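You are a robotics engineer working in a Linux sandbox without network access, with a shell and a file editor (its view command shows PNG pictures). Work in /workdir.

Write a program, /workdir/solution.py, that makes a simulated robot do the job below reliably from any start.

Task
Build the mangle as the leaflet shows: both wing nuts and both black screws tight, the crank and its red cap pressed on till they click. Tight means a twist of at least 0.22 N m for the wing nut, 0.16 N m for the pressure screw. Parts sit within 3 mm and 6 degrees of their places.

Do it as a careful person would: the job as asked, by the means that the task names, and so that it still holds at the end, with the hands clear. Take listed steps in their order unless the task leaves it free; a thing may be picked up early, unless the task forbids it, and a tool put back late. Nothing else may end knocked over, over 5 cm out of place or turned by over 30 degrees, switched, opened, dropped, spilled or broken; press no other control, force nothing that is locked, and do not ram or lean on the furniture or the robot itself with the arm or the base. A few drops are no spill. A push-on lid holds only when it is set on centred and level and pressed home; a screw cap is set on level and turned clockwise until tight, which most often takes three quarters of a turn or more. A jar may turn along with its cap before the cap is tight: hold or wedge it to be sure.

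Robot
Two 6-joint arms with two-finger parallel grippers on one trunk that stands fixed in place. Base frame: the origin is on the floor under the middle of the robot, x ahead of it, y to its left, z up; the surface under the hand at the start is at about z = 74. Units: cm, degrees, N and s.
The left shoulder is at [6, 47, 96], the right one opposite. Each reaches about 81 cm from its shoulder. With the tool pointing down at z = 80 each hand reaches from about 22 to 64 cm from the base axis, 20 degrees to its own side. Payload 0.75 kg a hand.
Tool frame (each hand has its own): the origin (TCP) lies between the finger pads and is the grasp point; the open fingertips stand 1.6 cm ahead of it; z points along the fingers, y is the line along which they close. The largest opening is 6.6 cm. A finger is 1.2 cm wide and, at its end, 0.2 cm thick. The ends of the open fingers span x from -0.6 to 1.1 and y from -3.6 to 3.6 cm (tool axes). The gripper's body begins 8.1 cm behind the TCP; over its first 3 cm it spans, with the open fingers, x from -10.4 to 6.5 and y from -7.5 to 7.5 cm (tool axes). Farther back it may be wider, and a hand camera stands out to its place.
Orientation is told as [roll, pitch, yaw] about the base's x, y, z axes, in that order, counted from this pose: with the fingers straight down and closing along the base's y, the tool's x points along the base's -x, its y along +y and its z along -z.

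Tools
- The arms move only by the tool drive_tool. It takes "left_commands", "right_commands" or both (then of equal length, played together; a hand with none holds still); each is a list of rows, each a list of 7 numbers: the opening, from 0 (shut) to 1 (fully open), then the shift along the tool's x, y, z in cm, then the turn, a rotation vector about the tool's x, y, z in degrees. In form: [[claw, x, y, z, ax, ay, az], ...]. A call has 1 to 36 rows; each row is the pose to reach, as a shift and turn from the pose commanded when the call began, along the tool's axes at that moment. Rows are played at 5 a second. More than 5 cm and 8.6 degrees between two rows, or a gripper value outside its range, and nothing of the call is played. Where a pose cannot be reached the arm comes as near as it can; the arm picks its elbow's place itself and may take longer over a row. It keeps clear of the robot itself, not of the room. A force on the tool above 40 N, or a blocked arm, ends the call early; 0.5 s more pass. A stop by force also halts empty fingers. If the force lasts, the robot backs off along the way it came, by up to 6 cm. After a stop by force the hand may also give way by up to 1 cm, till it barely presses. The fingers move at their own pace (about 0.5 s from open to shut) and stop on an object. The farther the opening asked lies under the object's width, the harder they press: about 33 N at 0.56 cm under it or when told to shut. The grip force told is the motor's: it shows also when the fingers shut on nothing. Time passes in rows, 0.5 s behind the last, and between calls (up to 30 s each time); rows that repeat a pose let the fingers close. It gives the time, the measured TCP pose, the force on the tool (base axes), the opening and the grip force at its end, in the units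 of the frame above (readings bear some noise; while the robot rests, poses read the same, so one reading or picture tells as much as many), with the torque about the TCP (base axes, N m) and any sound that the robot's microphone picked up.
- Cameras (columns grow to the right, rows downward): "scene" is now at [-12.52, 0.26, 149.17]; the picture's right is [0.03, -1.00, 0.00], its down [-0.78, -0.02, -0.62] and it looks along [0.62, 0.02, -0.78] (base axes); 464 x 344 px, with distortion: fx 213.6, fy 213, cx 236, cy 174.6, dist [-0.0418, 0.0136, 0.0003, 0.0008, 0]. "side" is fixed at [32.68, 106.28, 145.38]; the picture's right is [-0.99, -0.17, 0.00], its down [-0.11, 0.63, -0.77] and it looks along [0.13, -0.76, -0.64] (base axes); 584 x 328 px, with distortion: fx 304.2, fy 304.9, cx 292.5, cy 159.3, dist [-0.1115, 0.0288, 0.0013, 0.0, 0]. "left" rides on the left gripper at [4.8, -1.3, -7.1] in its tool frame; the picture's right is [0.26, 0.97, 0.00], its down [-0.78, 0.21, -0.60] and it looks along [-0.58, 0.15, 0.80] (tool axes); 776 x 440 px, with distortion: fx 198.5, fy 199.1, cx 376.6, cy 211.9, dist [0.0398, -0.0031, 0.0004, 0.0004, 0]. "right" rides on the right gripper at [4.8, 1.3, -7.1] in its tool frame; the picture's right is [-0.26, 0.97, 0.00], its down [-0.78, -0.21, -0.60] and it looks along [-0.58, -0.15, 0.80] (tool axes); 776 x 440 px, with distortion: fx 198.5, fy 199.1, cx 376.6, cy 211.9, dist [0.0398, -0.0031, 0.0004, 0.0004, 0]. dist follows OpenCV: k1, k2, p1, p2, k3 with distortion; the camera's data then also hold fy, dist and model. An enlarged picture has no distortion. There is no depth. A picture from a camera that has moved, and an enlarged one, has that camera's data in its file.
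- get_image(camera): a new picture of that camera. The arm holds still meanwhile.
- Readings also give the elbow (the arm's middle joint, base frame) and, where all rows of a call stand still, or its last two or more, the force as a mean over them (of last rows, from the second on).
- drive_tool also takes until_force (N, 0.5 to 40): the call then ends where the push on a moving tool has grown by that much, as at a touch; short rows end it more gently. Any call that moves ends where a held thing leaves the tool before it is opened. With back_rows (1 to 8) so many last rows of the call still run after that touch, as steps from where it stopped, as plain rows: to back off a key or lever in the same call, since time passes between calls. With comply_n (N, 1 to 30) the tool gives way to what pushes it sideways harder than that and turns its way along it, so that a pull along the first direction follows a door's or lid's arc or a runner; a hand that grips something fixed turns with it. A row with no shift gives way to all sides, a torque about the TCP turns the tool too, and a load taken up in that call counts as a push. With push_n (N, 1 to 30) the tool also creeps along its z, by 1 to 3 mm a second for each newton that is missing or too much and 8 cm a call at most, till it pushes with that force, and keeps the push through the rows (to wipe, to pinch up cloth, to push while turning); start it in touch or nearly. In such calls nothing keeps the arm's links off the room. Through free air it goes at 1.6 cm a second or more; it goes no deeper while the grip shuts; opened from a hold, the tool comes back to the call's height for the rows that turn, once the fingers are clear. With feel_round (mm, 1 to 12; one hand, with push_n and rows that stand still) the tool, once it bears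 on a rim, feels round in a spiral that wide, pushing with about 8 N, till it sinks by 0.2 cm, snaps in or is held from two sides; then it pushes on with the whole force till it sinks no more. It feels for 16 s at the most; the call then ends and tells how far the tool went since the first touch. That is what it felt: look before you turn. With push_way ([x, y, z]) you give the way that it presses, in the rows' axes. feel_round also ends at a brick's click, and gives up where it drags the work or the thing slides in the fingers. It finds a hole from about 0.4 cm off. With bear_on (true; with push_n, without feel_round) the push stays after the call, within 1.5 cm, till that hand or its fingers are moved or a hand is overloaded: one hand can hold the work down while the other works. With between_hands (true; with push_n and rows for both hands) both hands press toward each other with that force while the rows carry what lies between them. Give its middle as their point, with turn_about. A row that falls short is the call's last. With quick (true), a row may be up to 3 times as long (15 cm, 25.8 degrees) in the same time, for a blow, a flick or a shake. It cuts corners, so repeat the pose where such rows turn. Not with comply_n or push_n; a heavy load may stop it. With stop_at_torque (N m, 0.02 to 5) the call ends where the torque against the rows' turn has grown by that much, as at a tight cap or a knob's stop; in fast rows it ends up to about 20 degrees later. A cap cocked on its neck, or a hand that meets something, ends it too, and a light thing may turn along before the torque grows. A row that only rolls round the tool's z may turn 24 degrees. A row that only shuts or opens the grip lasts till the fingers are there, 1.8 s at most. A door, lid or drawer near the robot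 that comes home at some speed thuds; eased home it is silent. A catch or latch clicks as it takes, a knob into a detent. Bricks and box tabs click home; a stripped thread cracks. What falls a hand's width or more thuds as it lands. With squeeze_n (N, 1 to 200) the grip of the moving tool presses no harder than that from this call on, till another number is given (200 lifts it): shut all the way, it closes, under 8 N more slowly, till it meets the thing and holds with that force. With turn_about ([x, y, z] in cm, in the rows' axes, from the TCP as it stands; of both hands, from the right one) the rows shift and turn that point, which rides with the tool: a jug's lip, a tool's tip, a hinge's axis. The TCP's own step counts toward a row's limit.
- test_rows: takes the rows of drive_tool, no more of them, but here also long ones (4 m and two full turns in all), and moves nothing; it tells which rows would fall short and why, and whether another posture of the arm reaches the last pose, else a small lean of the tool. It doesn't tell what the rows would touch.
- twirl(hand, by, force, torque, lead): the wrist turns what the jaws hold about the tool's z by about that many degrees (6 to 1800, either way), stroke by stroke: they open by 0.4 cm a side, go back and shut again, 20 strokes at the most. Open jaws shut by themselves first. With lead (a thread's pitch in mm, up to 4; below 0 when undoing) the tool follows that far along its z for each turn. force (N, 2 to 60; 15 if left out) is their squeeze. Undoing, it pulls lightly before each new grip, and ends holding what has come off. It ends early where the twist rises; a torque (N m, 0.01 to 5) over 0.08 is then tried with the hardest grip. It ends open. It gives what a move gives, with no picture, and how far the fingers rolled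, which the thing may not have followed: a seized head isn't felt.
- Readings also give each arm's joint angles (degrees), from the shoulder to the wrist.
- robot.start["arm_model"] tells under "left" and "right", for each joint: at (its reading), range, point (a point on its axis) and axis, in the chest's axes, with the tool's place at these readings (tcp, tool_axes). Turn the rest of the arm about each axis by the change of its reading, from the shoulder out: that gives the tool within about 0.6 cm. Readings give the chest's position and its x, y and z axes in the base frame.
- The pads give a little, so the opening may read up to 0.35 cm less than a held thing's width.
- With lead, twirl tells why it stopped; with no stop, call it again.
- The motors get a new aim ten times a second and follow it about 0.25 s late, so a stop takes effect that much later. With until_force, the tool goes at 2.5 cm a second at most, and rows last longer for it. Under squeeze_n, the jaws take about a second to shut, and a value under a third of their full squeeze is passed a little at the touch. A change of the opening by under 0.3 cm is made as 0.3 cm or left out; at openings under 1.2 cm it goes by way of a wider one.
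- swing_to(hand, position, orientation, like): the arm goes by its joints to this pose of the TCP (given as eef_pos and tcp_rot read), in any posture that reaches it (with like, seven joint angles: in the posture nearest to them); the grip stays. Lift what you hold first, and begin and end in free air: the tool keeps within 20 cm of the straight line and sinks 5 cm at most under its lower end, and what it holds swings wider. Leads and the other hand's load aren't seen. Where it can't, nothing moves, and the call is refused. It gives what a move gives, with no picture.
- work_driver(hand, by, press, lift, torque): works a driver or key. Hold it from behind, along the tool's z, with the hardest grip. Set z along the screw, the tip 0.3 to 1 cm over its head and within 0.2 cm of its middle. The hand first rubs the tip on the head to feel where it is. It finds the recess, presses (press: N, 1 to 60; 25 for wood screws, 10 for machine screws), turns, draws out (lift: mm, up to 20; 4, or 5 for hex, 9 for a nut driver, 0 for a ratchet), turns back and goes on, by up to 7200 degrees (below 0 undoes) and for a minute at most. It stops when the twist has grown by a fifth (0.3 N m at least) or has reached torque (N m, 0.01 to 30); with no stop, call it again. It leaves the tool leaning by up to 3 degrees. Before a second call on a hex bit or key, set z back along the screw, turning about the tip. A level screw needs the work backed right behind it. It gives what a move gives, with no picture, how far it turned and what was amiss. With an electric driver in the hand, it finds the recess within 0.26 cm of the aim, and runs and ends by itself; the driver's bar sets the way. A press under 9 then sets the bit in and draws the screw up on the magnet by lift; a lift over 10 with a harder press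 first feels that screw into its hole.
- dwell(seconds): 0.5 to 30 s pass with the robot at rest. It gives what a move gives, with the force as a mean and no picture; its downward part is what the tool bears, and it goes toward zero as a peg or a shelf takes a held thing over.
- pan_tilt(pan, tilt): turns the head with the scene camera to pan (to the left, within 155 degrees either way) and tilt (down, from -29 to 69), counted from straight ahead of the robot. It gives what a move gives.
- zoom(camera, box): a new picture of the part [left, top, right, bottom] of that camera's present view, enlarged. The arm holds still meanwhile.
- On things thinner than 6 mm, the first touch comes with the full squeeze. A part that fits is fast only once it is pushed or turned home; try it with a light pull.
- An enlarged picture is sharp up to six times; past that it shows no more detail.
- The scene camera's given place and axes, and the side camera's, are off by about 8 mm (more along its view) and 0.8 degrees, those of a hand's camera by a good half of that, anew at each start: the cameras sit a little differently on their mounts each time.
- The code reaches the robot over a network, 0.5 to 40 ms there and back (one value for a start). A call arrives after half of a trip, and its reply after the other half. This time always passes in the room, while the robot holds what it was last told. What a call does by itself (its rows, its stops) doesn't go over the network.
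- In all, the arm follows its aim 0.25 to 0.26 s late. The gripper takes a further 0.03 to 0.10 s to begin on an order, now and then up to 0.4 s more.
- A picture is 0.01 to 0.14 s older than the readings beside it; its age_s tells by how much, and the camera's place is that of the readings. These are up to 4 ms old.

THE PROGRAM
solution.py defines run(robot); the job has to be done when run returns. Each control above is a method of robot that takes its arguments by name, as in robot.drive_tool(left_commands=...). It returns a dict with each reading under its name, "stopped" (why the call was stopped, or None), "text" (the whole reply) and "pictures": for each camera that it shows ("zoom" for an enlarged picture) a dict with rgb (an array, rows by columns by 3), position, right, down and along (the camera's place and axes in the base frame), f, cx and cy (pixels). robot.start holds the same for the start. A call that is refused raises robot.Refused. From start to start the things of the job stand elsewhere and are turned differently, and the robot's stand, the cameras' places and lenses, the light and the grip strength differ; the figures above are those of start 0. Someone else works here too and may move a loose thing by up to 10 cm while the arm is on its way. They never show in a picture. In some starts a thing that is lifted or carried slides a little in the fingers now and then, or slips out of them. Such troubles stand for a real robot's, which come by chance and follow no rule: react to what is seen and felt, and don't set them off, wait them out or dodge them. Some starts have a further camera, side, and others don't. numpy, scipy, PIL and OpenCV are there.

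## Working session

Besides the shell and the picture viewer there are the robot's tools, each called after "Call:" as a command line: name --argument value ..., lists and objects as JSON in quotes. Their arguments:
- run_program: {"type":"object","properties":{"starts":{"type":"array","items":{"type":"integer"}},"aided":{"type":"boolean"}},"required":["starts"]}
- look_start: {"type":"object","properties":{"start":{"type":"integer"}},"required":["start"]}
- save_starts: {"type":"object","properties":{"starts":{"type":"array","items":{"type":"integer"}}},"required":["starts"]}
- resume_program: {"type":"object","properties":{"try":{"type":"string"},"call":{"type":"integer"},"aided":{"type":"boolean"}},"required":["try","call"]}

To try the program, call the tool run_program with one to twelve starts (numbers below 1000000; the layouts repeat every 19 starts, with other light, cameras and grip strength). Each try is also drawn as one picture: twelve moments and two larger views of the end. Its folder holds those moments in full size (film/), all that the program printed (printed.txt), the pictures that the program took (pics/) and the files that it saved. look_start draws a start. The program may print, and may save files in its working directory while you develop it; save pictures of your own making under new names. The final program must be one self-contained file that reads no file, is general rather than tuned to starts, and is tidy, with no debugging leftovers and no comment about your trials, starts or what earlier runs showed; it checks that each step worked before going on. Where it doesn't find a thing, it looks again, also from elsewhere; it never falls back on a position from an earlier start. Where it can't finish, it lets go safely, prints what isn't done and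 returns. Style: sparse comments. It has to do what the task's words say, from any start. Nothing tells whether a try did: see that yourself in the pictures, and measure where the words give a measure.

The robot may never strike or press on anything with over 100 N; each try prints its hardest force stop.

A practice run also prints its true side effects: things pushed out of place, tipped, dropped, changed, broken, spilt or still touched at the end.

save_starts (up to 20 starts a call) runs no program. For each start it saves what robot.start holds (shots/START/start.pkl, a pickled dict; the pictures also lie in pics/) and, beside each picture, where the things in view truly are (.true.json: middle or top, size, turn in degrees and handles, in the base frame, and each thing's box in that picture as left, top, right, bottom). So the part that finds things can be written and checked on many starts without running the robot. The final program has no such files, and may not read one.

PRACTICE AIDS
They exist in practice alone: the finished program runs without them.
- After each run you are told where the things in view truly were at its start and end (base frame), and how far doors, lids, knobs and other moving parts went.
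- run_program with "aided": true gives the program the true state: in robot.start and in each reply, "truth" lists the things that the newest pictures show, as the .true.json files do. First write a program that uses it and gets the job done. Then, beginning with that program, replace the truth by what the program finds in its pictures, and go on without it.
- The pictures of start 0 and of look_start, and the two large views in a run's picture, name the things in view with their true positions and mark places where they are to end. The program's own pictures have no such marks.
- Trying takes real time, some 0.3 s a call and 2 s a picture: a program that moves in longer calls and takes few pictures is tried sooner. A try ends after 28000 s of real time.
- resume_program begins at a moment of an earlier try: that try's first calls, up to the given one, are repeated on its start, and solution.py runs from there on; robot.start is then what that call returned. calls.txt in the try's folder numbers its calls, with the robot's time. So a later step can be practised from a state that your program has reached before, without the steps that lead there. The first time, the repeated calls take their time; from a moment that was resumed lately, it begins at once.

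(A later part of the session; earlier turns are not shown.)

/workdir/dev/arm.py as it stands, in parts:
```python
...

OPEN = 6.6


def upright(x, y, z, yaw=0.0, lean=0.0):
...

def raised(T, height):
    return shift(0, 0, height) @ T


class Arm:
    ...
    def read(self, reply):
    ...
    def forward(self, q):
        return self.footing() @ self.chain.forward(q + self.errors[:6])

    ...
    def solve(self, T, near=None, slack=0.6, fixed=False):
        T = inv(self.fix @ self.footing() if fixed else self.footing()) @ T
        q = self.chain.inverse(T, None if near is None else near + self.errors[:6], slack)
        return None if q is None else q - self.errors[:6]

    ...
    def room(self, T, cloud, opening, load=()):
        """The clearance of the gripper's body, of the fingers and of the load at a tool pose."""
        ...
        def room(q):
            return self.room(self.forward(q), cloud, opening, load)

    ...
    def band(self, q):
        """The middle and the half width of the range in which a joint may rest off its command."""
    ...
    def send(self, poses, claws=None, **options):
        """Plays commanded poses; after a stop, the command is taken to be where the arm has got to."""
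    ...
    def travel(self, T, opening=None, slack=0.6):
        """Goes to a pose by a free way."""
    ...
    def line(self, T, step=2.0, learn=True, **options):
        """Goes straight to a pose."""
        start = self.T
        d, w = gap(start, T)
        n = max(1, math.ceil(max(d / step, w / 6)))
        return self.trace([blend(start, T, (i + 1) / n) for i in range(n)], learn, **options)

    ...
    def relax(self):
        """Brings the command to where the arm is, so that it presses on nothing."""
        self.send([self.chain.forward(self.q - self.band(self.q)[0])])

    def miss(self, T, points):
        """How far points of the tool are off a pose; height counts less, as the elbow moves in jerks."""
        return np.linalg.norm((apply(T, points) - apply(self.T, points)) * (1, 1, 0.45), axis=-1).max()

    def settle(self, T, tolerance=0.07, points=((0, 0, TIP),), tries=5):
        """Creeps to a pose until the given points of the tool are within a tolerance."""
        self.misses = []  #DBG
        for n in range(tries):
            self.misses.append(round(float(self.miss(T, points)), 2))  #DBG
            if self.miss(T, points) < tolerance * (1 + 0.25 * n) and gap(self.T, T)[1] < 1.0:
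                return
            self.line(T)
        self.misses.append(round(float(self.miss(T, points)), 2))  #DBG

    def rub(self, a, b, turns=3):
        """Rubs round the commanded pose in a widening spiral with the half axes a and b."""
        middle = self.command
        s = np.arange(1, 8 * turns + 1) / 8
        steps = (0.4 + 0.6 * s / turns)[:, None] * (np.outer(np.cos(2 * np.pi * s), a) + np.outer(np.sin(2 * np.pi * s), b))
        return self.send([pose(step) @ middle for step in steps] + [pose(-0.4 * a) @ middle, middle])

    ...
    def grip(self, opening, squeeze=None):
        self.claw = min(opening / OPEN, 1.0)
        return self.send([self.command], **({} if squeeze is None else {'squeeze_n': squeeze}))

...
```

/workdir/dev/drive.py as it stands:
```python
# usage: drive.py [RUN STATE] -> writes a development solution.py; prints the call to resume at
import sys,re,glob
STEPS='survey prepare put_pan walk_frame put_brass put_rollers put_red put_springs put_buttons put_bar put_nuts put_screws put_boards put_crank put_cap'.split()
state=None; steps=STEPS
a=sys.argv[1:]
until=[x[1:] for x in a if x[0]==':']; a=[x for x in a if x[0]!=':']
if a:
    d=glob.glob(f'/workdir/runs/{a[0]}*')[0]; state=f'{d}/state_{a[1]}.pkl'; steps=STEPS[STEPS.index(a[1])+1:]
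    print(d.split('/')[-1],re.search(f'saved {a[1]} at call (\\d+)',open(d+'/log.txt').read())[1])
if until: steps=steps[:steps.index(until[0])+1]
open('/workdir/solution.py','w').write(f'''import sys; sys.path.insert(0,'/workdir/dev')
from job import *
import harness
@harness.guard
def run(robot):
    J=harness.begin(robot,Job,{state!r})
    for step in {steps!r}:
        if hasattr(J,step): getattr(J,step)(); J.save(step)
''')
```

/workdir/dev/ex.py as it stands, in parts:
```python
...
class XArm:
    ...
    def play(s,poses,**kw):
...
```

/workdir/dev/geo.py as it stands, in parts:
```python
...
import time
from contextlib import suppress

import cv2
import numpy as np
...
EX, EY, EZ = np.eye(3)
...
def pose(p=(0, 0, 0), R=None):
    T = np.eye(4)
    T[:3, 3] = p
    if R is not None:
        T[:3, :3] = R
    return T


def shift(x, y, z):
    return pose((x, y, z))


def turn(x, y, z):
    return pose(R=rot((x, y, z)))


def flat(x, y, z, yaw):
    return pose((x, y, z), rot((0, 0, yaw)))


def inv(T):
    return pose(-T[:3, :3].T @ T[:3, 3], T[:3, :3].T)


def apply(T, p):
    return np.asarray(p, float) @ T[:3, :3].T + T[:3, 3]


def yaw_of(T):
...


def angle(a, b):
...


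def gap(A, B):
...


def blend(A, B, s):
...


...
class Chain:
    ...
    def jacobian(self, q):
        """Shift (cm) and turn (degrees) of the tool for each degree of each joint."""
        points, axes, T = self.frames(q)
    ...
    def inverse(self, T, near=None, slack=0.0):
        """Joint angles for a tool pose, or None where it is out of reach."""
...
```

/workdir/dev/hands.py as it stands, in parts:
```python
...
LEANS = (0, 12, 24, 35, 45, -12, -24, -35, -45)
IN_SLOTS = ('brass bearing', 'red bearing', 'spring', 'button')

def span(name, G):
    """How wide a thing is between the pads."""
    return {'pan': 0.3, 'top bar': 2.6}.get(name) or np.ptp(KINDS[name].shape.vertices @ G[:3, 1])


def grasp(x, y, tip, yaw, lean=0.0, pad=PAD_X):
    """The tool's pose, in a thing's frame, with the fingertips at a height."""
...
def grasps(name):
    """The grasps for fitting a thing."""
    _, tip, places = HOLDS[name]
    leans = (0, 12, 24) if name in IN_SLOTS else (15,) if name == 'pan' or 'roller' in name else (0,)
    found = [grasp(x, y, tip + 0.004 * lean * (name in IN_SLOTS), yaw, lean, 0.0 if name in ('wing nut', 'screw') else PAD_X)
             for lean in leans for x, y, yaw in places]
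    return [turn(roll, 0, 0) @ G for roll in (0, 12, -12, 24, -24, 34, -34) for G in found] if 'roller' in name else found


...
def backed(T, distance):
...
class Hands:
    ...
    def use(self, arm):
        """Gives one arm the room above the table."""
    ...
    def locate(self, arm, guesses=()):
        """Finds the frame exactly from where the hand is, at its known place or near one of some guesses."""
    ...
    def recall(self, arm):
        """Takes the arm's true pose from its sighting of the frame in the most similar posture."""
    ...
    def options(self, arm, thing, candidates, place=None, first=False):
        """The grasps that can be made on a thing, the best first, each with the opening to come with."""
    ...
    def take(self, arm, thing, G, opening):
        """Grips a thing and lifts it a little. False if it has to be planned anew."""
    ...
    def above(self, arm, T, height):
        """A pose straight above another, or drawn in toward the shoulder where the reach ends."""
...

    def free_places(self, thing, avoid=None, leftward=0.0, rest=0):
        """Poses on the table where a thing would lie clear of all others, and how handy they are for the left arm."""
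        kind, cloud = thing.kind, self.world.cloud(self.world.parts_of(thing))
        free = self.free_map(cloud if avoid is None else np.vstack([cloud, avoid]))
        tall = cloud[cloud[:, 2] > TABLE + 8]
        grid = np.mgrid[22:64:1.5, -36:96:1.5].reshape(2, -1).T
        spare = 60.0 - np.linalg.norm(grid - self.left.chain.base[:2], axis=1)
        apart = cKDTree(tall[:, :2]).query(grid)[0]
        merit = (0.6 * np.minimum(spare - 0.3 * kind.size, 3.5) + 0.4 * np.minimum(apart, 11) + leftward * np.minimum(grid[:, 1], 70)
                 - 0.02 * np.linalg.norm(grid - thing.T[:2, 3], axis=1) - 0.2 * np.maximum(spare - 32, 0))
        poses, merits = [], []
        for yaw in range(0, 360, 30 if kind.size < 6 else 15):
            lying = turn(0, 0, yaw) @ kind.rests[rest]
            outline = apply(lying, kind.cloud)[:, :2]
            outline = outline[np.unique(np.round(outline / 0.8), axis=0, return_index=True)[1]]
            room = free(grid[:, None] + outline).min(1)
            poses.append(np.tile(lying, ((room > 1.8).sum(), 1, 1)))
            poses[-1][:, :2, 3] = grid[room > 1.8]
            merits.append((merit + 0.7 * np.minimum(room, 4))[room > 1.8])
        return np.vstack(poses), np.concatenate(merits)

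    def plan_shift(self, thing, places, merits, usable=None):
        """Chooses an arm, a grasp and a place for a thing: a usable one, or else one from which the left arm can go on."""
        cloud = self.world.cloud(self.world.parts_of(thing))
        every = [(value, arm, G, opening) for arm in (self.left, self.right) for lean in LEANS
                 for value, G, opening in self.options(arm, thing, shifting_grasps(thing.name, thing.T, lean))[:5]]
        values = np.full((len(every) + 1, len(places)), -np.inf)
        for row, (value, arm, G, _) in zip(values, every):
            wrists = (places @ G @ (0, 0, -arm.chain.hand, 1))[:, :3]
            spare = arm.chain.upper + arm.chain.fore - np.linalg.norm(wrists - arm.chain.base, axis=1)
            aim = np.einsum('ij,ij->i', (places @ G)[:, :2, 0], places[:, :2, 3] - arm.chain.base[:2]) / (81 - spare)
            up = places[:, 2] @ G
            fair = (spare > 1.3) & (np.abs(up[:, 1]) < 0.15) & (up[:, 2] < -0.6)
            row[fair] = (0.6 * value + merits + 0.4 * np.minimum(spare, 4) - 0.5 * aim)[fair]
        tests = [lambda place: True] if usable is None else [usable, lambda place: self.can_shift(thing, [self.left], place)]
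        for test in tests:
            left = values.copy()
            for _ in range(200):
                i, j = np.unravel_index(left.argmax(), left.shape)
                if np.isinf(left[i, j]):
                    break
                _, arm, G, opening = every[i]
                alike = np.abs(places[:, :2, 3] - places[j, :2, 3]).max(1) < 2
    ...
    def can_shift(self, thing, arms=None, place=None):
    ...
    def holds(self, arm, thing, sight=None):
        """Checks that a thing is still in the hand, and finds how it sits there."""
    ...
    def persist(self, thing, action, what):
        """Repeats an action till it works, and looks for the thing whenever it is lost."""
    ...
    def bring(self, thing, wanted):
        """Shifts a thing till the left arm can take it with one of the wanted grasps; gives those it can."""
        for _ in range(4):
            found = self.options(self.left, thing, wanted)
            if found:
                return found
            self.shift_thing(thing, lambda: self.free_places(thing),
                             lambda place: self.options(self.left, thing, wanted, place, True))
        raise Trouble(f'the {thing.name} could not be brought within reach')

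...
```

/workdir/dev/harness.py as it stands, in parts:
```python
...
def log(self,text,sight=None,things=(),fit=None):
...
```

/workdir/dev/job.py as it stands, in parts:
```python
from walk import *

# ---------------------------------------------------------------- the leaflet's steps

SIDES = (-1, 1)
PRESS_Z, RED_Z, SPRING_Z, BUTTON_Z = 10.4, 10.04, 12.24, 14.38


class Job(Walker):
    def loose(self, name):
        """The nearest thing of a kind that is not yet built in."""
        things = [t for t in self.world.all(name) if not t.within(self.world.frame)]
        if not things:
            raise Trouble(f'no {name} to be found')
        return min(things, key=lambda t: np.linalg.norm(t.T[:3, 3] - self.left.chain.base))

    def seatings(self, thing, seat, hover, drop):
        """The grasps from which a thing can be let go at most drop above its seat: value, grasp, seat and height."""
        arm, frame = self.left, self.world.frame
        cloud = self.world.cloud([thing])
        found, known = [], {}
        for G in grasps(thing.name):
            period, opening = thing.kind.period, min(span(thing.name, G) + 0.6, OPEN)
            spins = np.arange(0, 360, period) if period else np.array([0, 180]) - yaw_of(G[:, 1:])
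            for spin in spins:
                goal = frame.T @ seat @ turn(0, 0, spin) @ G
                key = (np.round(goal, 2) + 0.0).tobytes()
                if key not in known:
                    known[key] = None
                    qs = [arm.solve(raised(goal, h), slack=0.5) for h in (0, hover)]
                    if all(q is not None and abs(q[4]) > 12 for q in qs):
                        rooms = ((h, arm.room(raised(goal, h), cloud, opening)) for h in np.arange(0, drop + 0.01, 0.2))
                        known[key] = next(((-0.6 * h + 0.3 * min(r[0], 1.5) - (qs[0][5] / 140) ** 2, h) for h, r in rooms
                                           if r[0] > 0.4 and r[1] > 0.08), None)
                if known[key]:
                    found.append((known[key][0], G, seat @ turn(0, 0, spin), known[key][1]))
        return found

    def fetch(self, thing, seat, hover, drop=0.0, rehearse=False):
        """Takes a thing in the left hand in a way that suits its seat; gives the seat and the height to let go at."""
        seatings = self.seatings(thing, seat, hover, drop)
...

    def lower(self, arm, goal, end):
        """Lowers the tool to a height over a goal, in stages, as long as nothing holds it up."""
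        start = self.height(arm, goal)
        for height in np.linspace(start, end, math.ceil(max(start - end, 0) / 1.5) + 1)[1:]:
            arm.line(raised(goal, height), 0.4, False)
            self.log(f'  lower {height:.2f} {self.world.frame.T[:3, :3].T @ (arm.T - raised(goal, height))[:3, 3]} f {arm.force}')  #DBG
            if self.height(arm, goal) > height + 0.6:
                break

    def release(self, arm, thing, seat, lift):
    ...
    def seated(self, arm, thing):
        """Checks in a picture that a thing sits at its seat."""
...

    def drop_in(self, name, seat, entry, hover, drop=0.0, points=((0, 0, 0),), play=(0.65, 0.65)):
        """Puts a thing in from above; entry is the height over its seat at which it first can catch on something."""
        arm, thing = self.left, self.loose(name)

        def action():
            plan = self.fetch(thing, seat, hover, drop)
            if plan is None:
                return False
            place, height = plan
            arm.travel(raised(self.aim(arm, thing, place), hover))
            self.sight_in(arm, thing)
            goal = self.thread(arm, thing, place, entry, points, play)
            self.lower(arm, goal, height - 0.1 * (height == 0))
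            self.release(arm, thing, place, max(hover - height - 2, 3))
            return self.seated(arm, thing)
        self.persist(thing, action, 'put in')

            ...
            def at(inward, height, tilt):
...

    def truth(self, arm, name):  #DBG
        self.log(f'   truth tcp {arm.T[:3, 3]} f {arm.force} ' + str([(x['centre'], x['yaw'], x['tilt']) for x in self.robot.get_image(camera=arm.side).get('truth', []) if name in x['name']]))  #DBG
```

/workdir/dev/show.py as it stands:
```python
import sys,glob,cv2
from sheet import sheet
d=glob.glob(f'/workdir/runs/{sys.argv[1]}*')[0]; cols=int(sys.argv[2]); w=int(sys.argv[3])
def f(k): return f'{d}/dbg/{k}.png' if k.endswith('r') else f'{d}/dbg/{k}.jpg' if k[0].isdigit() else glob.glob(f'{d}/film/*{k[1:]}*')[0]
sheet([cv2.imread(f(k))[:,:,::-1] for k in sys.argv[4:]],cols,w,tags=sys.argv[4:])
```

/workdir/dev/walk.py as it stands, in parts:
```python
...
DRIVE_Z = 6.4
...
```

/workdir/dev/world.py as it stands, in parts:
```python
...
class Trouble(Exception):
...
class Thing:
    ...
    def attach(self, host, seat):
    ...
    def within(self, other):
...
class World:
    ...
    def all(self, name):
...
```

```bash
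cd /workdir/dev; cp job.py job_old.py; python - <<'E'
s=open('arm.py').read()
s=s.replace('''OPEN = 6.6
''','''OPEN = 6.6
STIFFNESS = np.radians([43, 265, 227, 78, 37, 10.4])  # N m for each degree
''')
s=s.replace('''def raised(T, height):
    return shift(0, 0, height) @ T
''','''def raised(T, height, up=EZ):
    return pose(height * up) @ T
''')
s=s.replace('''    def miss(self, T, points):
        """How far points of the tool are off a pose; height counts less, as the elbow moves in jerks."""
        return np.linalg.norm((apply(T, points) - apply(self.T, points)) * (1, 1, 0.45), axis=-1).max()

    def settle(self, T, tolerance=0.07, points=((0, 0, TIP),), tries=5):''','''    def push(self, T, force):
        """Leads the joints past a pose, at which the tool is held up, by as much as gives a force."""
        q = self.solve(T, self.q, 0.0, True)
        if q is None:
            raise Trouble(f'out of the {self.side} arm\\'s reach')
        torque = np.degrees(force @ self.chain.jacobian(q)[:3]) / 100
        middle, half = self.band(q)
        goal = self.chain.forward(q - middle + torque / STIFFNESS + half * np.tanh(2 * torque))
        return self.send([blend(self.command, goal, s) for s in (0.35, 0.7, 1, 1)])

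    def miss(self, T, points, up=EZ):
        """How far points of the tool are off a pose; the way along which it is to go counts less."""
        off = apply(T, points) - apply(self.T, points)
        return np.linalg.norm(off - 0.55 * np.outer(off @ up, up), axis=-1).max()

    def settle(self, T, tolerance=0.07, points=((0, 0, TIP),), tries=5, up=EZ):''')
s=s.replace("self.misses.append(round(float(self.miss(T, points)), 2))","self.misses.append(round(float(self.miss(T, points, up)), 2))")
s=s.replace("if self.miss(T, points) < tolerance","if self.miss(T, points, up) < tolerance")
open('arm.py','w').write(s)

s=open('hands.py').read()
s=s.replace("""    return {'pan': 0.3, 'top bar': 2.6}.get(name)""","""    return {'pan': 0.3, 'top bar': 2.6, 'screw': 3.15}.get(name)""")
s=s.replace("""    leans = (0, 12, 24) if name in IN_SLOTS else (15,) if name == 'pan' or 'roller' in name else (0,)
    found = [grasp(x, y, tip + 0.004 * lean * (name in IN_SLOTS), yaw, lean, 0.0 if name in ('wing nut', 'screw') else PAD_X)
             for lean in leans for x, y, yaw in places]""","""    leans = (0, 12, 24) if name in IN_SLOTS else FITTING_LEANS.get(name, (0,))
    found = [grasp(x, y, tip + 0.004 * abs(lean) * (tip < 1.5 and KINDS[name].size < 6), yaw, lean,
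                   0.0 if name in ('wing nut', 'screw') else PAD_X) for lean in leans for x, y, yaw in places]""")
s=s.replace("""IN_SLOTS = (""","""FITTING_LEANS = {'pan': (15,), 'drive roller': (15,), 'blue roller': (15,), 'crank': (-20, -30), 'cap': (-20, -30, 35, 45)}
IN_SLOTS = (""")
s=s.replace("""    def free_places(self, thing, avoid=None, leftward=0.0, rest=0):
        \"\"\"Poses on the table where a thing would lie clear of all others, and how handy they are for the left arm.\"\"\"""",
"""    def fitter(self, thing):
        \"\"\"The arm that puts a thing in.\"\"\"
        return self.right if thing.name in ('crank', 'cap') else self.left

    def free_places(self, thing, avoid=None, leftward=0.0, rest=0):
        \"\"\"Poses on the table where a thing would lie clear of all others, and how handy they are for its fitter.\"\"\"""")
s=s.replace("spare = 60.0 - np.linalg.norm(grid - self.left.chain.base[:2], axis=1)","spare = 60.0 - np.linalg.norm(grid - self.fitter(thing).chain.base[:2], axis=1)")
s=s.replace("or else one from which the left arm can go on.","or else one from which its fitter can go on.")
s=s.replace("self.can_shift(thing, [self.left], place)","self.can_shift(thing, [self.fitter(thing)], place)")
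s=s.replace("Shifts a thing till the left arm can take it","Shifts a thing till its fitter can take it")
s=s.replace("found = self.options(self.left, thing, wanted)","found = self.options(self.fitter(thing), thing, wanted)")
s=s.replace("lambda place: self.options(self.left, thing, wanted, place, True))","lambda place: self.options(self.fitter(thing), thing, wanted, place, True))")
open('hands.py','w').write(s)

s=open('job.py').read()
head='''from walk import *

# ---------------------------------------------------------------- putting a thing in

SIDES = (-1, 1)
PRESS_Z, RED_Z, SPRING_Z, BUTTON_Z, BAR_TOP, COLLAR_X = 10.4, 10.04, 12.24, 14.38, POST_TOP + BAR, 12.52


@dataclass
class Seat:
    """Where a thing goes in the frame. Along the way out: where it can first catch, where it is clear of all, and
    how far it may fall. Across that way: the play to search in, and the points of the thing that have to be true."""
    T: np.ndarray
    entry: float
    hover: float
    drop: float = 0.0
    play: tuple = (0.65, 0.65)
    points: tuple = ((0, 0, 0),)
    level: bool = False
    aside: float = 0.0


class Job(Walker):
    def loose(self, name):
        """The nearest thing of a kind that is not yet built in."""
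        things = [t for t in self.world.all(name) if not t.within(self.world.frame)]
        if not things:
            raise Trouble(f'no {name} to be found')
        return min(things, key=lambda t: np.linalg.norm(t.T[:3, 3] - self.left.chain.base))

    def axes(self, seat):
        """The two directions across a seat's way out, and that way itself, in the base frame."""
        return self.world.frame.T[:3, [1, 2, 0] if seat.level else [0, 1, 2]].T

    def hovering(self, goal, seat):
        _, side, out = self.axes(seat)
        return pose(seat.hover * out + seat.aside * side) @ goal

    def seatings(self, thing, seat):
        """The grasps with which a thing can be put in: value, grasp, the thing's turn on its seat, the height to let go at."""
        arm, frame, out = self.fitter(thing), self.world.frame, self.axes(seat)[2]
        cloud = self.world.cloud([thing])
        found, known = [], {}
        for G in grasps(thing.name):
            period, opening = thing.kind.period, min(span(thing.name, G) + 0.6, OPEN)
            spins = np.arange(0, 360, period) if period else np.array([0, 180]) - yaw_of(G[:, 1:])
            for spin in spins:
                goal = frame.T @ seat.T @ turn(0, 0, spin) @ G
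                key = (np.round(goal, 2) + 0.0).tobytes()
                if key not in known:
                    known[key] = None
                    qs = [arm.solve(T, slack=0.5) for T in (goal, self.hovering(goal, seat))]
                    if all(q is not None and abs(q[4]) > 12 for q in qs):
                        rooms = ((h, arm.room(raised(goal, h, out), cloud, opening)) for h in np.arange(0, seat.drop + 0.01, 0.2))
                        known[key] = next(((-0.6 * h + 0.3 * min(r[0], 1.5) - (qs[0][5] / 140) ** 2, h) for h, r in rooms
                                           if r[0] > 0.4 and r[1] > 0.08), None)
                if known[key]:
                    found.append((known[key][0], G, spin, known[key][1]))
        return found

    def fetch(self, thing, seat, rehearse=False):
        """Takes a thing in a way that suits its seat; gives the seat for this grasp, or None if the grasp failed."""
        arm, seatings = self.fitter(thing), self.seatings(thing, seat)
        if not seatings:
            raise Trouble(f'no way to put in the {thing.name}')
        best = max(s[0] for s in seatings)
        seatings = [s for s in seatings if s[0] > best - 2.0]
        takes = self.bring(thing, list({id(s[1]): s[1] for s in seatings}.values()))
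        _, G, opening, spin, height = max(((value + s[0], G, opening, *s[2:]) for value, G, opening in takes
                                           for s in seatings if s[1] is G), key=lambda option: option[0])
        seat = replace(seat, T=seat.T @ turn(0, 0, spin), drop=height)
        self.log(f'fetch {thing.name} lean {angle(G[:3, 2], -EZ):.0f} height {height:.1f}')  #DBG
        if rehearse:
            self.use(arm)
            arm.travel(self.hovering(self.world.frame.T @ seat.T @ G, seat), 4.0)
            self.locate(arm)
        return seat if self.take(arm, thing, G, opening) else None

    def aim(self, thing, T):
        """The tool's pose that has a held thing at a place in the frame."""
        return self.world.frame.T @ T @ inv(thing.seat)

    def sight_in(self, arm, thing):
        """Finds the frame and the held thing in the hand's pictures."""
        sight = self.recall(arm) if thing.name == 'pan' else self.locate(arm)
        self.holds(arm, thing, sight if thing.kind.size > 5 else None)

    def height(self, arm, goal, out=EZ):
        return (arm.T - goal)[:3, 3] @ out

    def thread(self, arm, thing, seat):
        """Brings a held thing to its seat, lines it up and works it in past its entry; gives the tool's goal."""
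        entry = seat.entry
        arm.travel(self.hovering(self.aim(thing, seat.T), seat))
        self.sight_in(arm, thing)
        for _ in range(4):
            a, b, out = self.axes(seat)
            arm.line(raised(self.aim(thing, seat.T), entry + 0.7, out), 1.0)
            self.sight_in(arm, thing)
            goal = self.aim(thing, seat.T)
            arm.settle(raised(goal, entry + 0.3, out), 0.07, apply(thing.seat, seat.points), 4, out)
            self.log(f'  settle {arm.misses}')  #DBG
            arm.line(raised(goal, entry - 0.8, out), 0.25, False)
            for size in (1.0, 1.3, None):
                self.log(f'  thread {self.axes(seat) @ (arm.T - raised(goal, entry, out))[:3, 3]} {gap(arm.T, goal)[1]:.1f} f {arm.force}')  #DBG
                if self.height(arm, goal, out) < entry - 0.35:
                    return goal
                if size:
                    arm.rub(size * seat.play[0] * a, size * seat.play[1] * b)
        raise Trouble(f'the {thing.name} does not go in')

'''
rest=s[s.index("    def lower(self"):s.index("    def drop_in(")]
new='''    def drop_in(self, name, seat):
        """Puts a thing in from above."""
        arm, thing = self.left, self.loose(name)

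        def action():
            plan = self.fetch(thing, seat)
            if plan is None:
                return False
            goal = self.thread(arm, thing, plan)
            self.lower(arm, goal, plan.drop or -0.1)
            self.release(arm, thing, plan.T, max(plan.hover - plan.drop - 2, 3))
            return self.seated(arm, thing)
        self.persist(thing, action, 'put in')

    def put_boards(self):
        arm = self.left
        for k in (1, -1):
            board, T = self.loose('board'), flat(0, k * BRACKET_PIN_Y, BRACKET_TOP, 90 + 90 * k)
            seat = Seat(T @ shift(0, 0, 0.7) @ turn(16, 0, 0), 0.85, 3.0, 0.4, (0.5, 0.5), [(j * WALL_X, 0, 0) for j in SIDES], aside=3.0 * k)

            def action():
                plan = self.fetch(board, seat)
                if plan is None:
                    return False
                goal = self.thread(arm, board, plan)
                self.truth(arm, 'board')
                arm.relax()
                arm.grip(OPEN)
                board.attach(self.world.frame, T)
                arm.line(backed(arm.T, 4))
                self.truth(arm, 'board')
                return self.seated(arm, board)
            self.persist(board, action, 'put in')

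    def press_on(self, name, seat):
        arm, thing = self.right, self.loose(name)

        def action():
            plan = self.fetch(thing, seat)
            if plan is None:
                return False
            goal = self.thread(arm, thing, plan)
            out = self.axes(seat)[2]
            for force in (4, 4, 4, 8, 8, 12, 16, 20, 24, 28, 32):
                reply = arm.push(raised(goal, max(self.height(arm, goal, out) - 0.6, 0), out), -force * out)
                W = np.degrees(arm.force @ arm.chain.jacobian(arm.q)[:3]) / 100 + arm.moment @ arm.chain.jacobian(arm.q)[3:]  #DBG
                self.log(f'  push {force} {self.axes(seat) @ (arm.T - goal)[:3, 3]} {gap(arm.T, goal)[1]:.1f} f {self.axes(seat) @ arm.force} tau {W} lag {arm.chain.inverse(arm.command, arm.q) - arm.q}')  #DBG
                if 'click' in reply['text']:
                    break
            arm.push(arm.T, 0 * out)
            self.truth(arm, 'crank')
            arm.grip(span(name, inv(thing.seat)) + 1.2)
            thing.attach(self.world.frame, plan.T)
            arm.line(backed(arm.T, 4))
            self.truth(arm, 'crank')
            return self.seated(arm, thing)
        self.persist(thing, action, 'press on')

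    def put_crank(self):
        self.press_on('crank', Seat(shift(COLLAR_X, 0, DRIVE_Z) @ turn(0, 90, 0), 2.85, 6.5, level=True))

    def put_cap(self):
        self.press_on('cap', Seat(shift(COLLAR_X + HUB, 0, DRIVE_Z) @ turn(0, 90, 0) @ turn(0, 0, 90), 1.25, 5.0, level=True))

'''
tail=s[s.index("    def truth(self"):]
open('job.py','w').write(head+rest+new+tail)
s=open('geo.py').read()
s=s.replace("from contextlib import suppress\n","from contextlib import suppress\nfrom dataclasses import dataclass, replace\n")
open('geo.py','w').write(s)
E
python drive.py 042 put_screws
```

```text
042_start0 818
```

Call:
resume_program --try "042_start0" --call 818 --aided true

```text
start 0: the program ran to its end; ended at 1280 s after 96 calls; force stops 0; side effects: none; picture: runs/043_start0/film.png
truly, at the start (base frame, cm): mangle frame middle [55.0, 18.3, 83.8], turned -76.0 degrees; drip pan middle [63.8, -14.0, 75.0], turned -63.0 degrees; drive roller middle [44.7, 38.4, 76.8], turned -92.0 degrees; pressure roller middle [43.5, 46.1, 76.8], turned -92.0 degrees; top bar middle [35.6, 16.8, 75.3], turned -96.0 degrees; brass bearing middle [32.2, 0.1, 75.1], turned -85.0 degrees; sliding bearing middle [40.4, 1.4, 75.7], turned -98.0 degrees; coil spring middle [39.9, -11.9, 75.4], turned -96.0 degrees; spring button middle [34.6, -12.5, 74.7], turned -92.0 degrees; feed board middle [62.6, 56.1, 74.5], turned 6.0 degrees; brass bearing middle [31.9, -5.5, 75.1], turned -104.0 degrees; sliding bearing middle [38.6, -5.5, 75.7], turned -114.0 degrees; coil spring middle [36.9, -17.0, 75.4], turned -90.0 degrees; spring button middle [44.0, -24.0, 74.7], turned -64.0 degrees; feed board middle [48.4, 67.7, 74.5], turned -2.0 degrees; wing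 nut middle [46.4, -0.5, 75.0], turned -2.0 degrees
truly, at the end (base frame, cm): mangle frame middle [38.5, 20.8, 83.8], turned -90.0 degrees; drip pan middle [38.6, 20.7, 76.6], turned -90.0 degrees; drive roller middle [38.5, 19.4, 80.4], turned 179.0 degrees; pressure roller middle [38.6, 20.7, 84.3], turned 180.0 degrees; top bar middle [38.5, 20.8, 91.9], turned -90.0 degrees; brass bearing middle [38.6, 31.4, 79.7], turned -90.0 degrees; sliding bearing middle [38.6, 31.3, 85.6], turned -90.0 degrees; coil spring middle [38.6, 31.3, 87.5], turned 4.0 degrees; spring button middle [38.6, 31.3, 89.0], turned -32.0 degrees; feed board middle [33.4, 20.9, 82.1], turned -90.0 degrees; brass bearing middle [38.4, 10.4, 79.7], turned -90.0 degrees; sliding bearing middle [38.5, 10.4, 85.6], turned -90.0 degrees; coil spring middle [38.5, 10.4, 87.5], turned -35.0 degrees; spring button middle [38.5, 10.4, 89.0], turned 35.0 degrees; feed board middle [44.2, 20.8, 81.7], turned 90.0 degrees; wing nut middle [35.5, 31.3, 92.8], turned -130.0 degrees
, line 372, in plan_shift
    raise Trouble(f'no way to move the {thing.name}')
world.Trouble: no way to move the crank

real 192
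```

```bash
cd /workdir/dev; ./lg 043 | cut -c1-220
```

```text
[818 1151s] fetch board lean 0 height 0.0
[821 1157s] spot board 0.69 edges 0.76 <1>
[827 1163s] take board left miss [-0.3 0.09 -0.14 -0.08 -0.44 -0.14] opening 5.72 settle [0.23, 0.12, 0.07]
[830 1172s] locate 0.52 n 164 fix [0.02 -0.08 -0.01 0.04 -0.08 0.07] <2>
[830 1172s] holds board 0.71 [0.01 -0.05 0.17 0.24 -0.1 0.16] 0.73 [-0.14 -0.04 0.22 0.3 0.04 0.14] <3>
[832 1174s] locate 0.48 n 189 fix [0. 0. 0. 0. 0. 0.] <4>
[832 1174s] holds board 0.82 [-0.03 -0. 0.03 -0.2 -0.05 -0.06] 0.83 [-0.19 -0. 0.04 -0.31 0.21 -0.07] <5>
[835 1177s] settle [0.2, 0.19, 0.11, 0.12]
[836 1178s] thread [-0.14 0.06 -0.85] 0.3 f [0.3 0.7 0.9]
[837 1178s] truth tcp [44.93 21.33 84.2 ] f [0.3 0.7 0.9] [([62.6, 56.1, 74.5], 6.0, 0), ([44.4, 20.8, 83.0], 90.0, 17)]
[841 1181s] truth tcp [45.84 21.37 87.77] f [-0.3 0.3 -1.1] [([62.6, 56.1, 74.5], 6.0, 0), ([44.2, 20.8, 81.7], 90.0, 0)]
[842 1181s] locate 0.42 n 290 fix [0. 0. 0. 0. 0. 0.] <6>
[843 1181s] inspect board 0.54 n 390 off [-0.36 -0.02 -0.39] [1.86 0.63 -0.02] <7>
[843 1181s] fetch board lean 0 height 0.0
[845 1186s] spot board 0.83 edges 0.91 <8>
[849 1190s] take board left miss [-0.34 0.11 -0.06 -0.28 -0.74 -0.09] opening 5.72 settle [0.35, 0.07]
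[852 1197s] locate 0.60 n 172 fix [0. 0. 0. 0. 0. 0.] <9>
[852 1197s] holds board 0.56 [-0.01 -0.05 0.07 0.67 -0.22 -0.07] 0.58 [-0.08 -0.02 0.07 1.46 -0.1 -0.07] <10>
[854 1199s] locate 0.62 n 175 fix [0. 0. 0. 0. 0. 0.] <11>
[854 1199s] holds board 0.63 [-0.01 0.01 -0. 0.19 0.03 0.01] 0.63 [-0.06 0.02 -0. 0.59 0.14 0.01] <12>
[858 1202s] settle [0.27, 0.12, 0.14, 0.14, 0.09]
[859 1204s] thread [-0.06 -0.09 -0.32] 0.2 f [-5.1 4.4 14.5]
[860 1210s] thread [0.21 -0.19 -0.55] 0.2 f [-2.4 2. 11.9]
[861 1210s] truth tcp [32.18 20.39 84.38] f [-2.4 2. 11.9] [([32.4, 20.9, 83.4], -90.0, 16), ([44.2, 20.8, 81.7], 90.0, 0)]
[865 1212s] truth tcp [31.09 20.31 88.22] f [0. -0.9 -2.4] [([33.4, 20.9, 82.1], -90.0, 90), ([44.2, 20.8, 81.7], 90.0, 0)]
[866 1212s] locate 0.50 n 306 fix [0.16 0.01 0.01 0.11 -0.06 0.05] <13>
[867 1212s] inspect board 0.33 n 382 off [-0.1 0.26 -0.54] [-3.75 -0.88 -0.55] <14>
[867 1212s] === saved put_boards at call 867
[867 1212s] shift crank by right to [32. -22.] 60 lean 0
[870 1220s] spot crank 0.74 edges 0.67 <15>
[875 1225s] take crank right miss [0.02 -0.08 0. -0. 0.06 0.01] opening 2.32 settle [0.14, 0.14, 0.06]
[878 1228s] holds crank 0.61 [-0.02 0.01 -0.01 0.1 -0.3 -0.61] 0.62 [-0.03 0.01 0.01 0.07 -0.7 -0.78] <16>
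[882 1233s] fetch crank lean 30 height 0.0
[884 1241s] spot crank 0.68 edges 0.62 <17>
[888 1246s] take crank right miss [0.08 0.04 0.01 -0.03 0.13 -0.26] opening 2.32 settle [0.15, 0.08]
[892 1256s] locate 0.60 n 347 fix [0.01 0.03 0.06 -0.28 0.04 -0.05] <18>
[893 1256s] holds crank 0.56 [0.01 -0.03 0.05 0.67 0.56 -1.32] 0.58 [-0.02 -0. 0.11 1.26 1.45 -1.45] <19>
[895 1258s] locate 0.65 n 307 fix [-0. 0.03 -0.04 0.15 0. 0.09] <20>
[896 1258s] holds crank 0.54 [-0. 0.03 0.01 0.39 0.25 -0.25] 0.56 [-0.04 0.04 0.08 0.85 1.07 -0.2 ] <21>
[897 1259s] settle [0.38, 0.07]
[898 1261s] thread [0.09 -0.11 -0.5 ] 0.3 f [-4. -7.6 3.2]
[899 1262s] push 4 [-0.15 0.1 1.81] 0.4 f [-0.26 -4.2 5.4 ] tau [-1.63 3.16 2.75 -0.66 -0.77 0.02] lag [1.66 -1.58 -1.99 0.58 0.67 0.24]
[900 1264s] push 4 [-0.17 0.27 1.36] 0.5 f [-1.34 -5.4 7.61] tau [-1.73 4.22 3.88 -0.99 -0.8 -0.01] lag [1.7 -1.23 -2.31 0.67 0.67 0.27]
[901 1265s] push 4 [-0.16 0.28 0.84] 0.6 f [-1.44 -5. 8.11] tau [-1.8 4.06 3.88 -1.03 -0.72 -0.05] lag [1.67 -1.33 -2.1 0.88 0.64 0.1 ]
[902 1266s] push 8 [-0.18 0.34 0.26] 0.6 f [1.37 -6.8 9.59] tau [-3.84 5.16 4.37 -1.12 -1.57 -0.05] lag [3.29 -1.52 -2.3 1.23 1.2 -0.22]
[903 1268s] push 8 [-0.18 0.35 0.09] 0.5 f [1.78 -7.7 9.99] tau [-4.18 5.63 4.6 -1.09 -1.65 -0.02] lag [3.33 -1.44 -2.62 0.6 1.11 0.48]
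[904 1269s] push 12 [-0.16 0.44 -0.11] 0.4 f [4.09 -7.7 12.07] tau [-6.23 5.65 4.62 -1. -2.28 -0. ] lag [4.92 -1.71 -2.47 0.59 1.51 0.25]
[905 1270s] push 16 [-0.16 0.47 -0.15] 0.1 f [7.5 -8.5 13.54] tau [-8.55 5.99 4.56 -0.84 -2.95 0.08] lag [6.63 -1.83 -2.53 1.07 1.82 -0.45]
 [906] drive_tool stopped=stopped in row 4 (right hand): the arm was blocked; the commanded pose is now the measured one sound=None
[906 1271s] back off
[907 1272s] fetch crank lean 30 height 0.0
[910 1274s] spot weak 0.00
[910 1274s] spot crank 0.00 edges 0.12 <22>
[910 1274s] recover crank near [38.77 0.89 74. ]
[913 1280s] search crank 0.79 [31.92 3.41 75.2 ] [-0.04 1. 0. ]
[914 1280s] search crank 0.79 [31.92 3.41 75.2 ] [-0.04 1. -0. ] <23>
 harness.py", line 62, in run
 File "solution.py", line 8, in run
 job.py", line 194, in put_crank
 job.py", line 191, in press_on
 hands.py", line 421, in persist
 job.py", line 173, in action
 job.py", line 68, in fetch
 hands.py", line 443, in bring
 hands.py", line 435, in shift_thing
 hands.py", line 421, in persist
 hands.py", line 432, in action
 hands.py", line 372, in plan_shift
world.Trouble: no way to move the crank
```

```bash
cd /workdir/dev; grep "^#9\|^#89" ../runs/043*/texts.txt | cut -c1-250; awk '/^#906/,/^#907/' ../runs/043*/texts.txt | grep -v "^left" | cut -c1-200;  python show.py 043 3 520 2 5 7 11 14 21
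```

```text
#890 drive_tool {} keys=['stopped', 'text', 'time', "right joints allow a turn about the tool's z of", 'chest position', 'chest axes', 'head pan, tilt', 'truth', 'pictures']
#891 drive_tool {} keys=['stopped', 'text', 'time', "right joints allow a turn about the tool's z of", 'chest position', 'chest axes', 'head pan, tilt', 'truth', 'pictures']
#892 get_image {'camera': 'right'} keys=['stopped', 'text', 'taken', 'truth', 'pictures']
#893 get_image {'camera': 'right'} keys=['stopped', 'text', 'taken', 'truth', 'pictures']
#894 drive_tool {} keys=['stopped', 'text', 'time', "right joints allow a turn about the tool's z of", 'chest position', 'chest axes', 'head pan, tilt', 'truth', 'pictures']
#895 get_image {'camera': 'right'} keys=['stopped', 'text', 'taken', 'truth', 'pictures']
#896 get_image {'camera': 'right'} keys=['stopped', 'text', 'taken', 'truth', 'pictures']
#897 drive_tool {} keys=['stopped', 'text', 'time', "right joints allow a turn about the tool's z of", 'chest position', 'chest axes', 'head pan, tilt', 'truth', 'pictures']
#898 drive_tool {} keys=['stopped', 'text', 'time', "right joints allow a turn about the tool's z of", 'chest position', 'chest axes', 'head pan, tilt', 'truth', 'pictures']
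#899 drive_tool {} keys=['stopped', 'text', 'time', "right joints allow a turn about the tool's z of", 'chest position', 'chest axes', 'head pan, tilt', 'truth', 'pictures']
#900 drive_tool {} keys=['stopped', 'text', 'time', "right joints allow a turn about the tool's z of", 'chest position', 'chest axes', 'head pan, tilt', 'truth', 'pictures']
#901 drive_tool {} keys=['stopped', 'text', 'time', "right joints allow a turn about the tool's z of", 'chest position', 'chest axes', 'head pan, tilt', 'truth', 'pictures']
#902 drive_tool {} keys=['stopped', 'text', 'time', "right joints allow a turn about the tool's z of", 'chest position', 'chest axes', 'head pan, tilt', 'truth', 'pictures']
#903 drive_tool {} keys=['stopped', 'text', 'time', "right joints allow a turn about the tool's z of", 'chest position', 'chest axes', 'head pan, tilt', 'truth', 'pictures']
#904 drive_tool {} keys=['stopped', 'text', 'time', "right joints allow a turn about the tool's z of", 'chest position', 'chest axes', 'head pan, tilt', 'truth', 'pictures']
#905 drive_tool {} keys=['stopped', 'text', 'time', "right joints allow a turn about the tool's z of", 'chest position', 'chest axes', 'head pan, tilt', 'truth', 'pictures']
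#906 drive_tool {} keys=['stopped', 'text', 'time', "right joints allow a turn about the tool's z of", 'chest position', 'chest axes', 'head pan, tilt', 'stops so far', 'stopped in row 4 (right hand)', 'truth', 'pictures']
#907 drive_tool {} keys=['stopped', 'text', 'time', "right joints allow a turn about the tool's z of", 'chest position', 'chest axes', 'head pan, tilt', 'stops so far', 'truth', 'pictures']
#908 drive_tool {} keys=['stopped', 'text', 'time', "right joints allow a turn about the tool's z of", 'chest position', 'chest axes', 'head pan, tilt', 'stops so far', 'truth', 'pictures']
#909 swing_to {'hand': 'right', 'position': [39.16041629465376, -1.222389488720001, 88.14395039474105], 'orientation': [1.357858525635535, -62.01068148135327, 86.2802998261052], 'like': [40.91549309553327, 32.51005647769176, 0.0, 100.78974370972233, 
#910 get_image {'camera': 'right'} keys=['stopped', 'text', 'taken', 'truth', 'pictures']
#911 drive_tool {} keys=['stopped', 'text', 'time', "right joints allow a turn about the tool's z of", 'chest position', 'chest axes', 'head pan, tilt', 'stops so far', 'truth', 'pictures']
#912 drive_tool {} keys=['stopped', 'text', 'time', "right joints allow a turn about the tool's z of", 'chest position', 'chest axes', 'head pan, tilt', 'stops so far', 'truth', 'pictures']
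#913 get_image {'camera': 'right'} keys=['stopped', 'text', 'taken', 'truth', 'pictures']
#914 zoom {'camera': 'right', 'box': [145, 0, 691, 309]} keys=['stopped', 'text', '1.48 times; it has an f, cx and cy of its own', 'truth', 'pictures']
#906 drive_tool {} keys=['stopped', 'text', 'time', "right joints allow a turn about the tool's z of", 'chest position', 'chest axes', 'head pan, tilt', 'stops so far', 'stopped in row 4 (right hand)'
time: 1271.3
right_eef_pos: [38.53, 6.4, 81.95]
right_tcp_rot: [7.8, -61.0, 81.3]
right_ft_force: [0.5, 2.9, -4.8]
right_moment: [0.12, 0.0, -0.03]
right_opening: 2.28
right_finger_force: 33.1
right_joint angles: [47.7, 47.9, 0.0, 84.3, 97.5, 36.7, -118.9]
right_elbow: [23.6, -27.61, 111.7]
right joints allow a turn about the tool's z of: [290.0, -50.0]
chest position: [0.01, 0.01, 96.0]
chest axes: [[1.0, 0.0001, -0.0001], [-0.0001, 1.0, 0.0], [0.0001, 0.0, 1.0]]
head pan, tilt: [13.9, 51.9]
stops so far: 1
stopped in row 4 (right hand): the arm was blocked; the commanded pose is now the measured one
#907 drive_tool {} keys=['stopped', 'text', 'time', "right joints allow a turn about the tool's z of", 'chest position', 'chest axes', 'head pan, tilt', 'stops so far', 'truth', 'pictures']
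```

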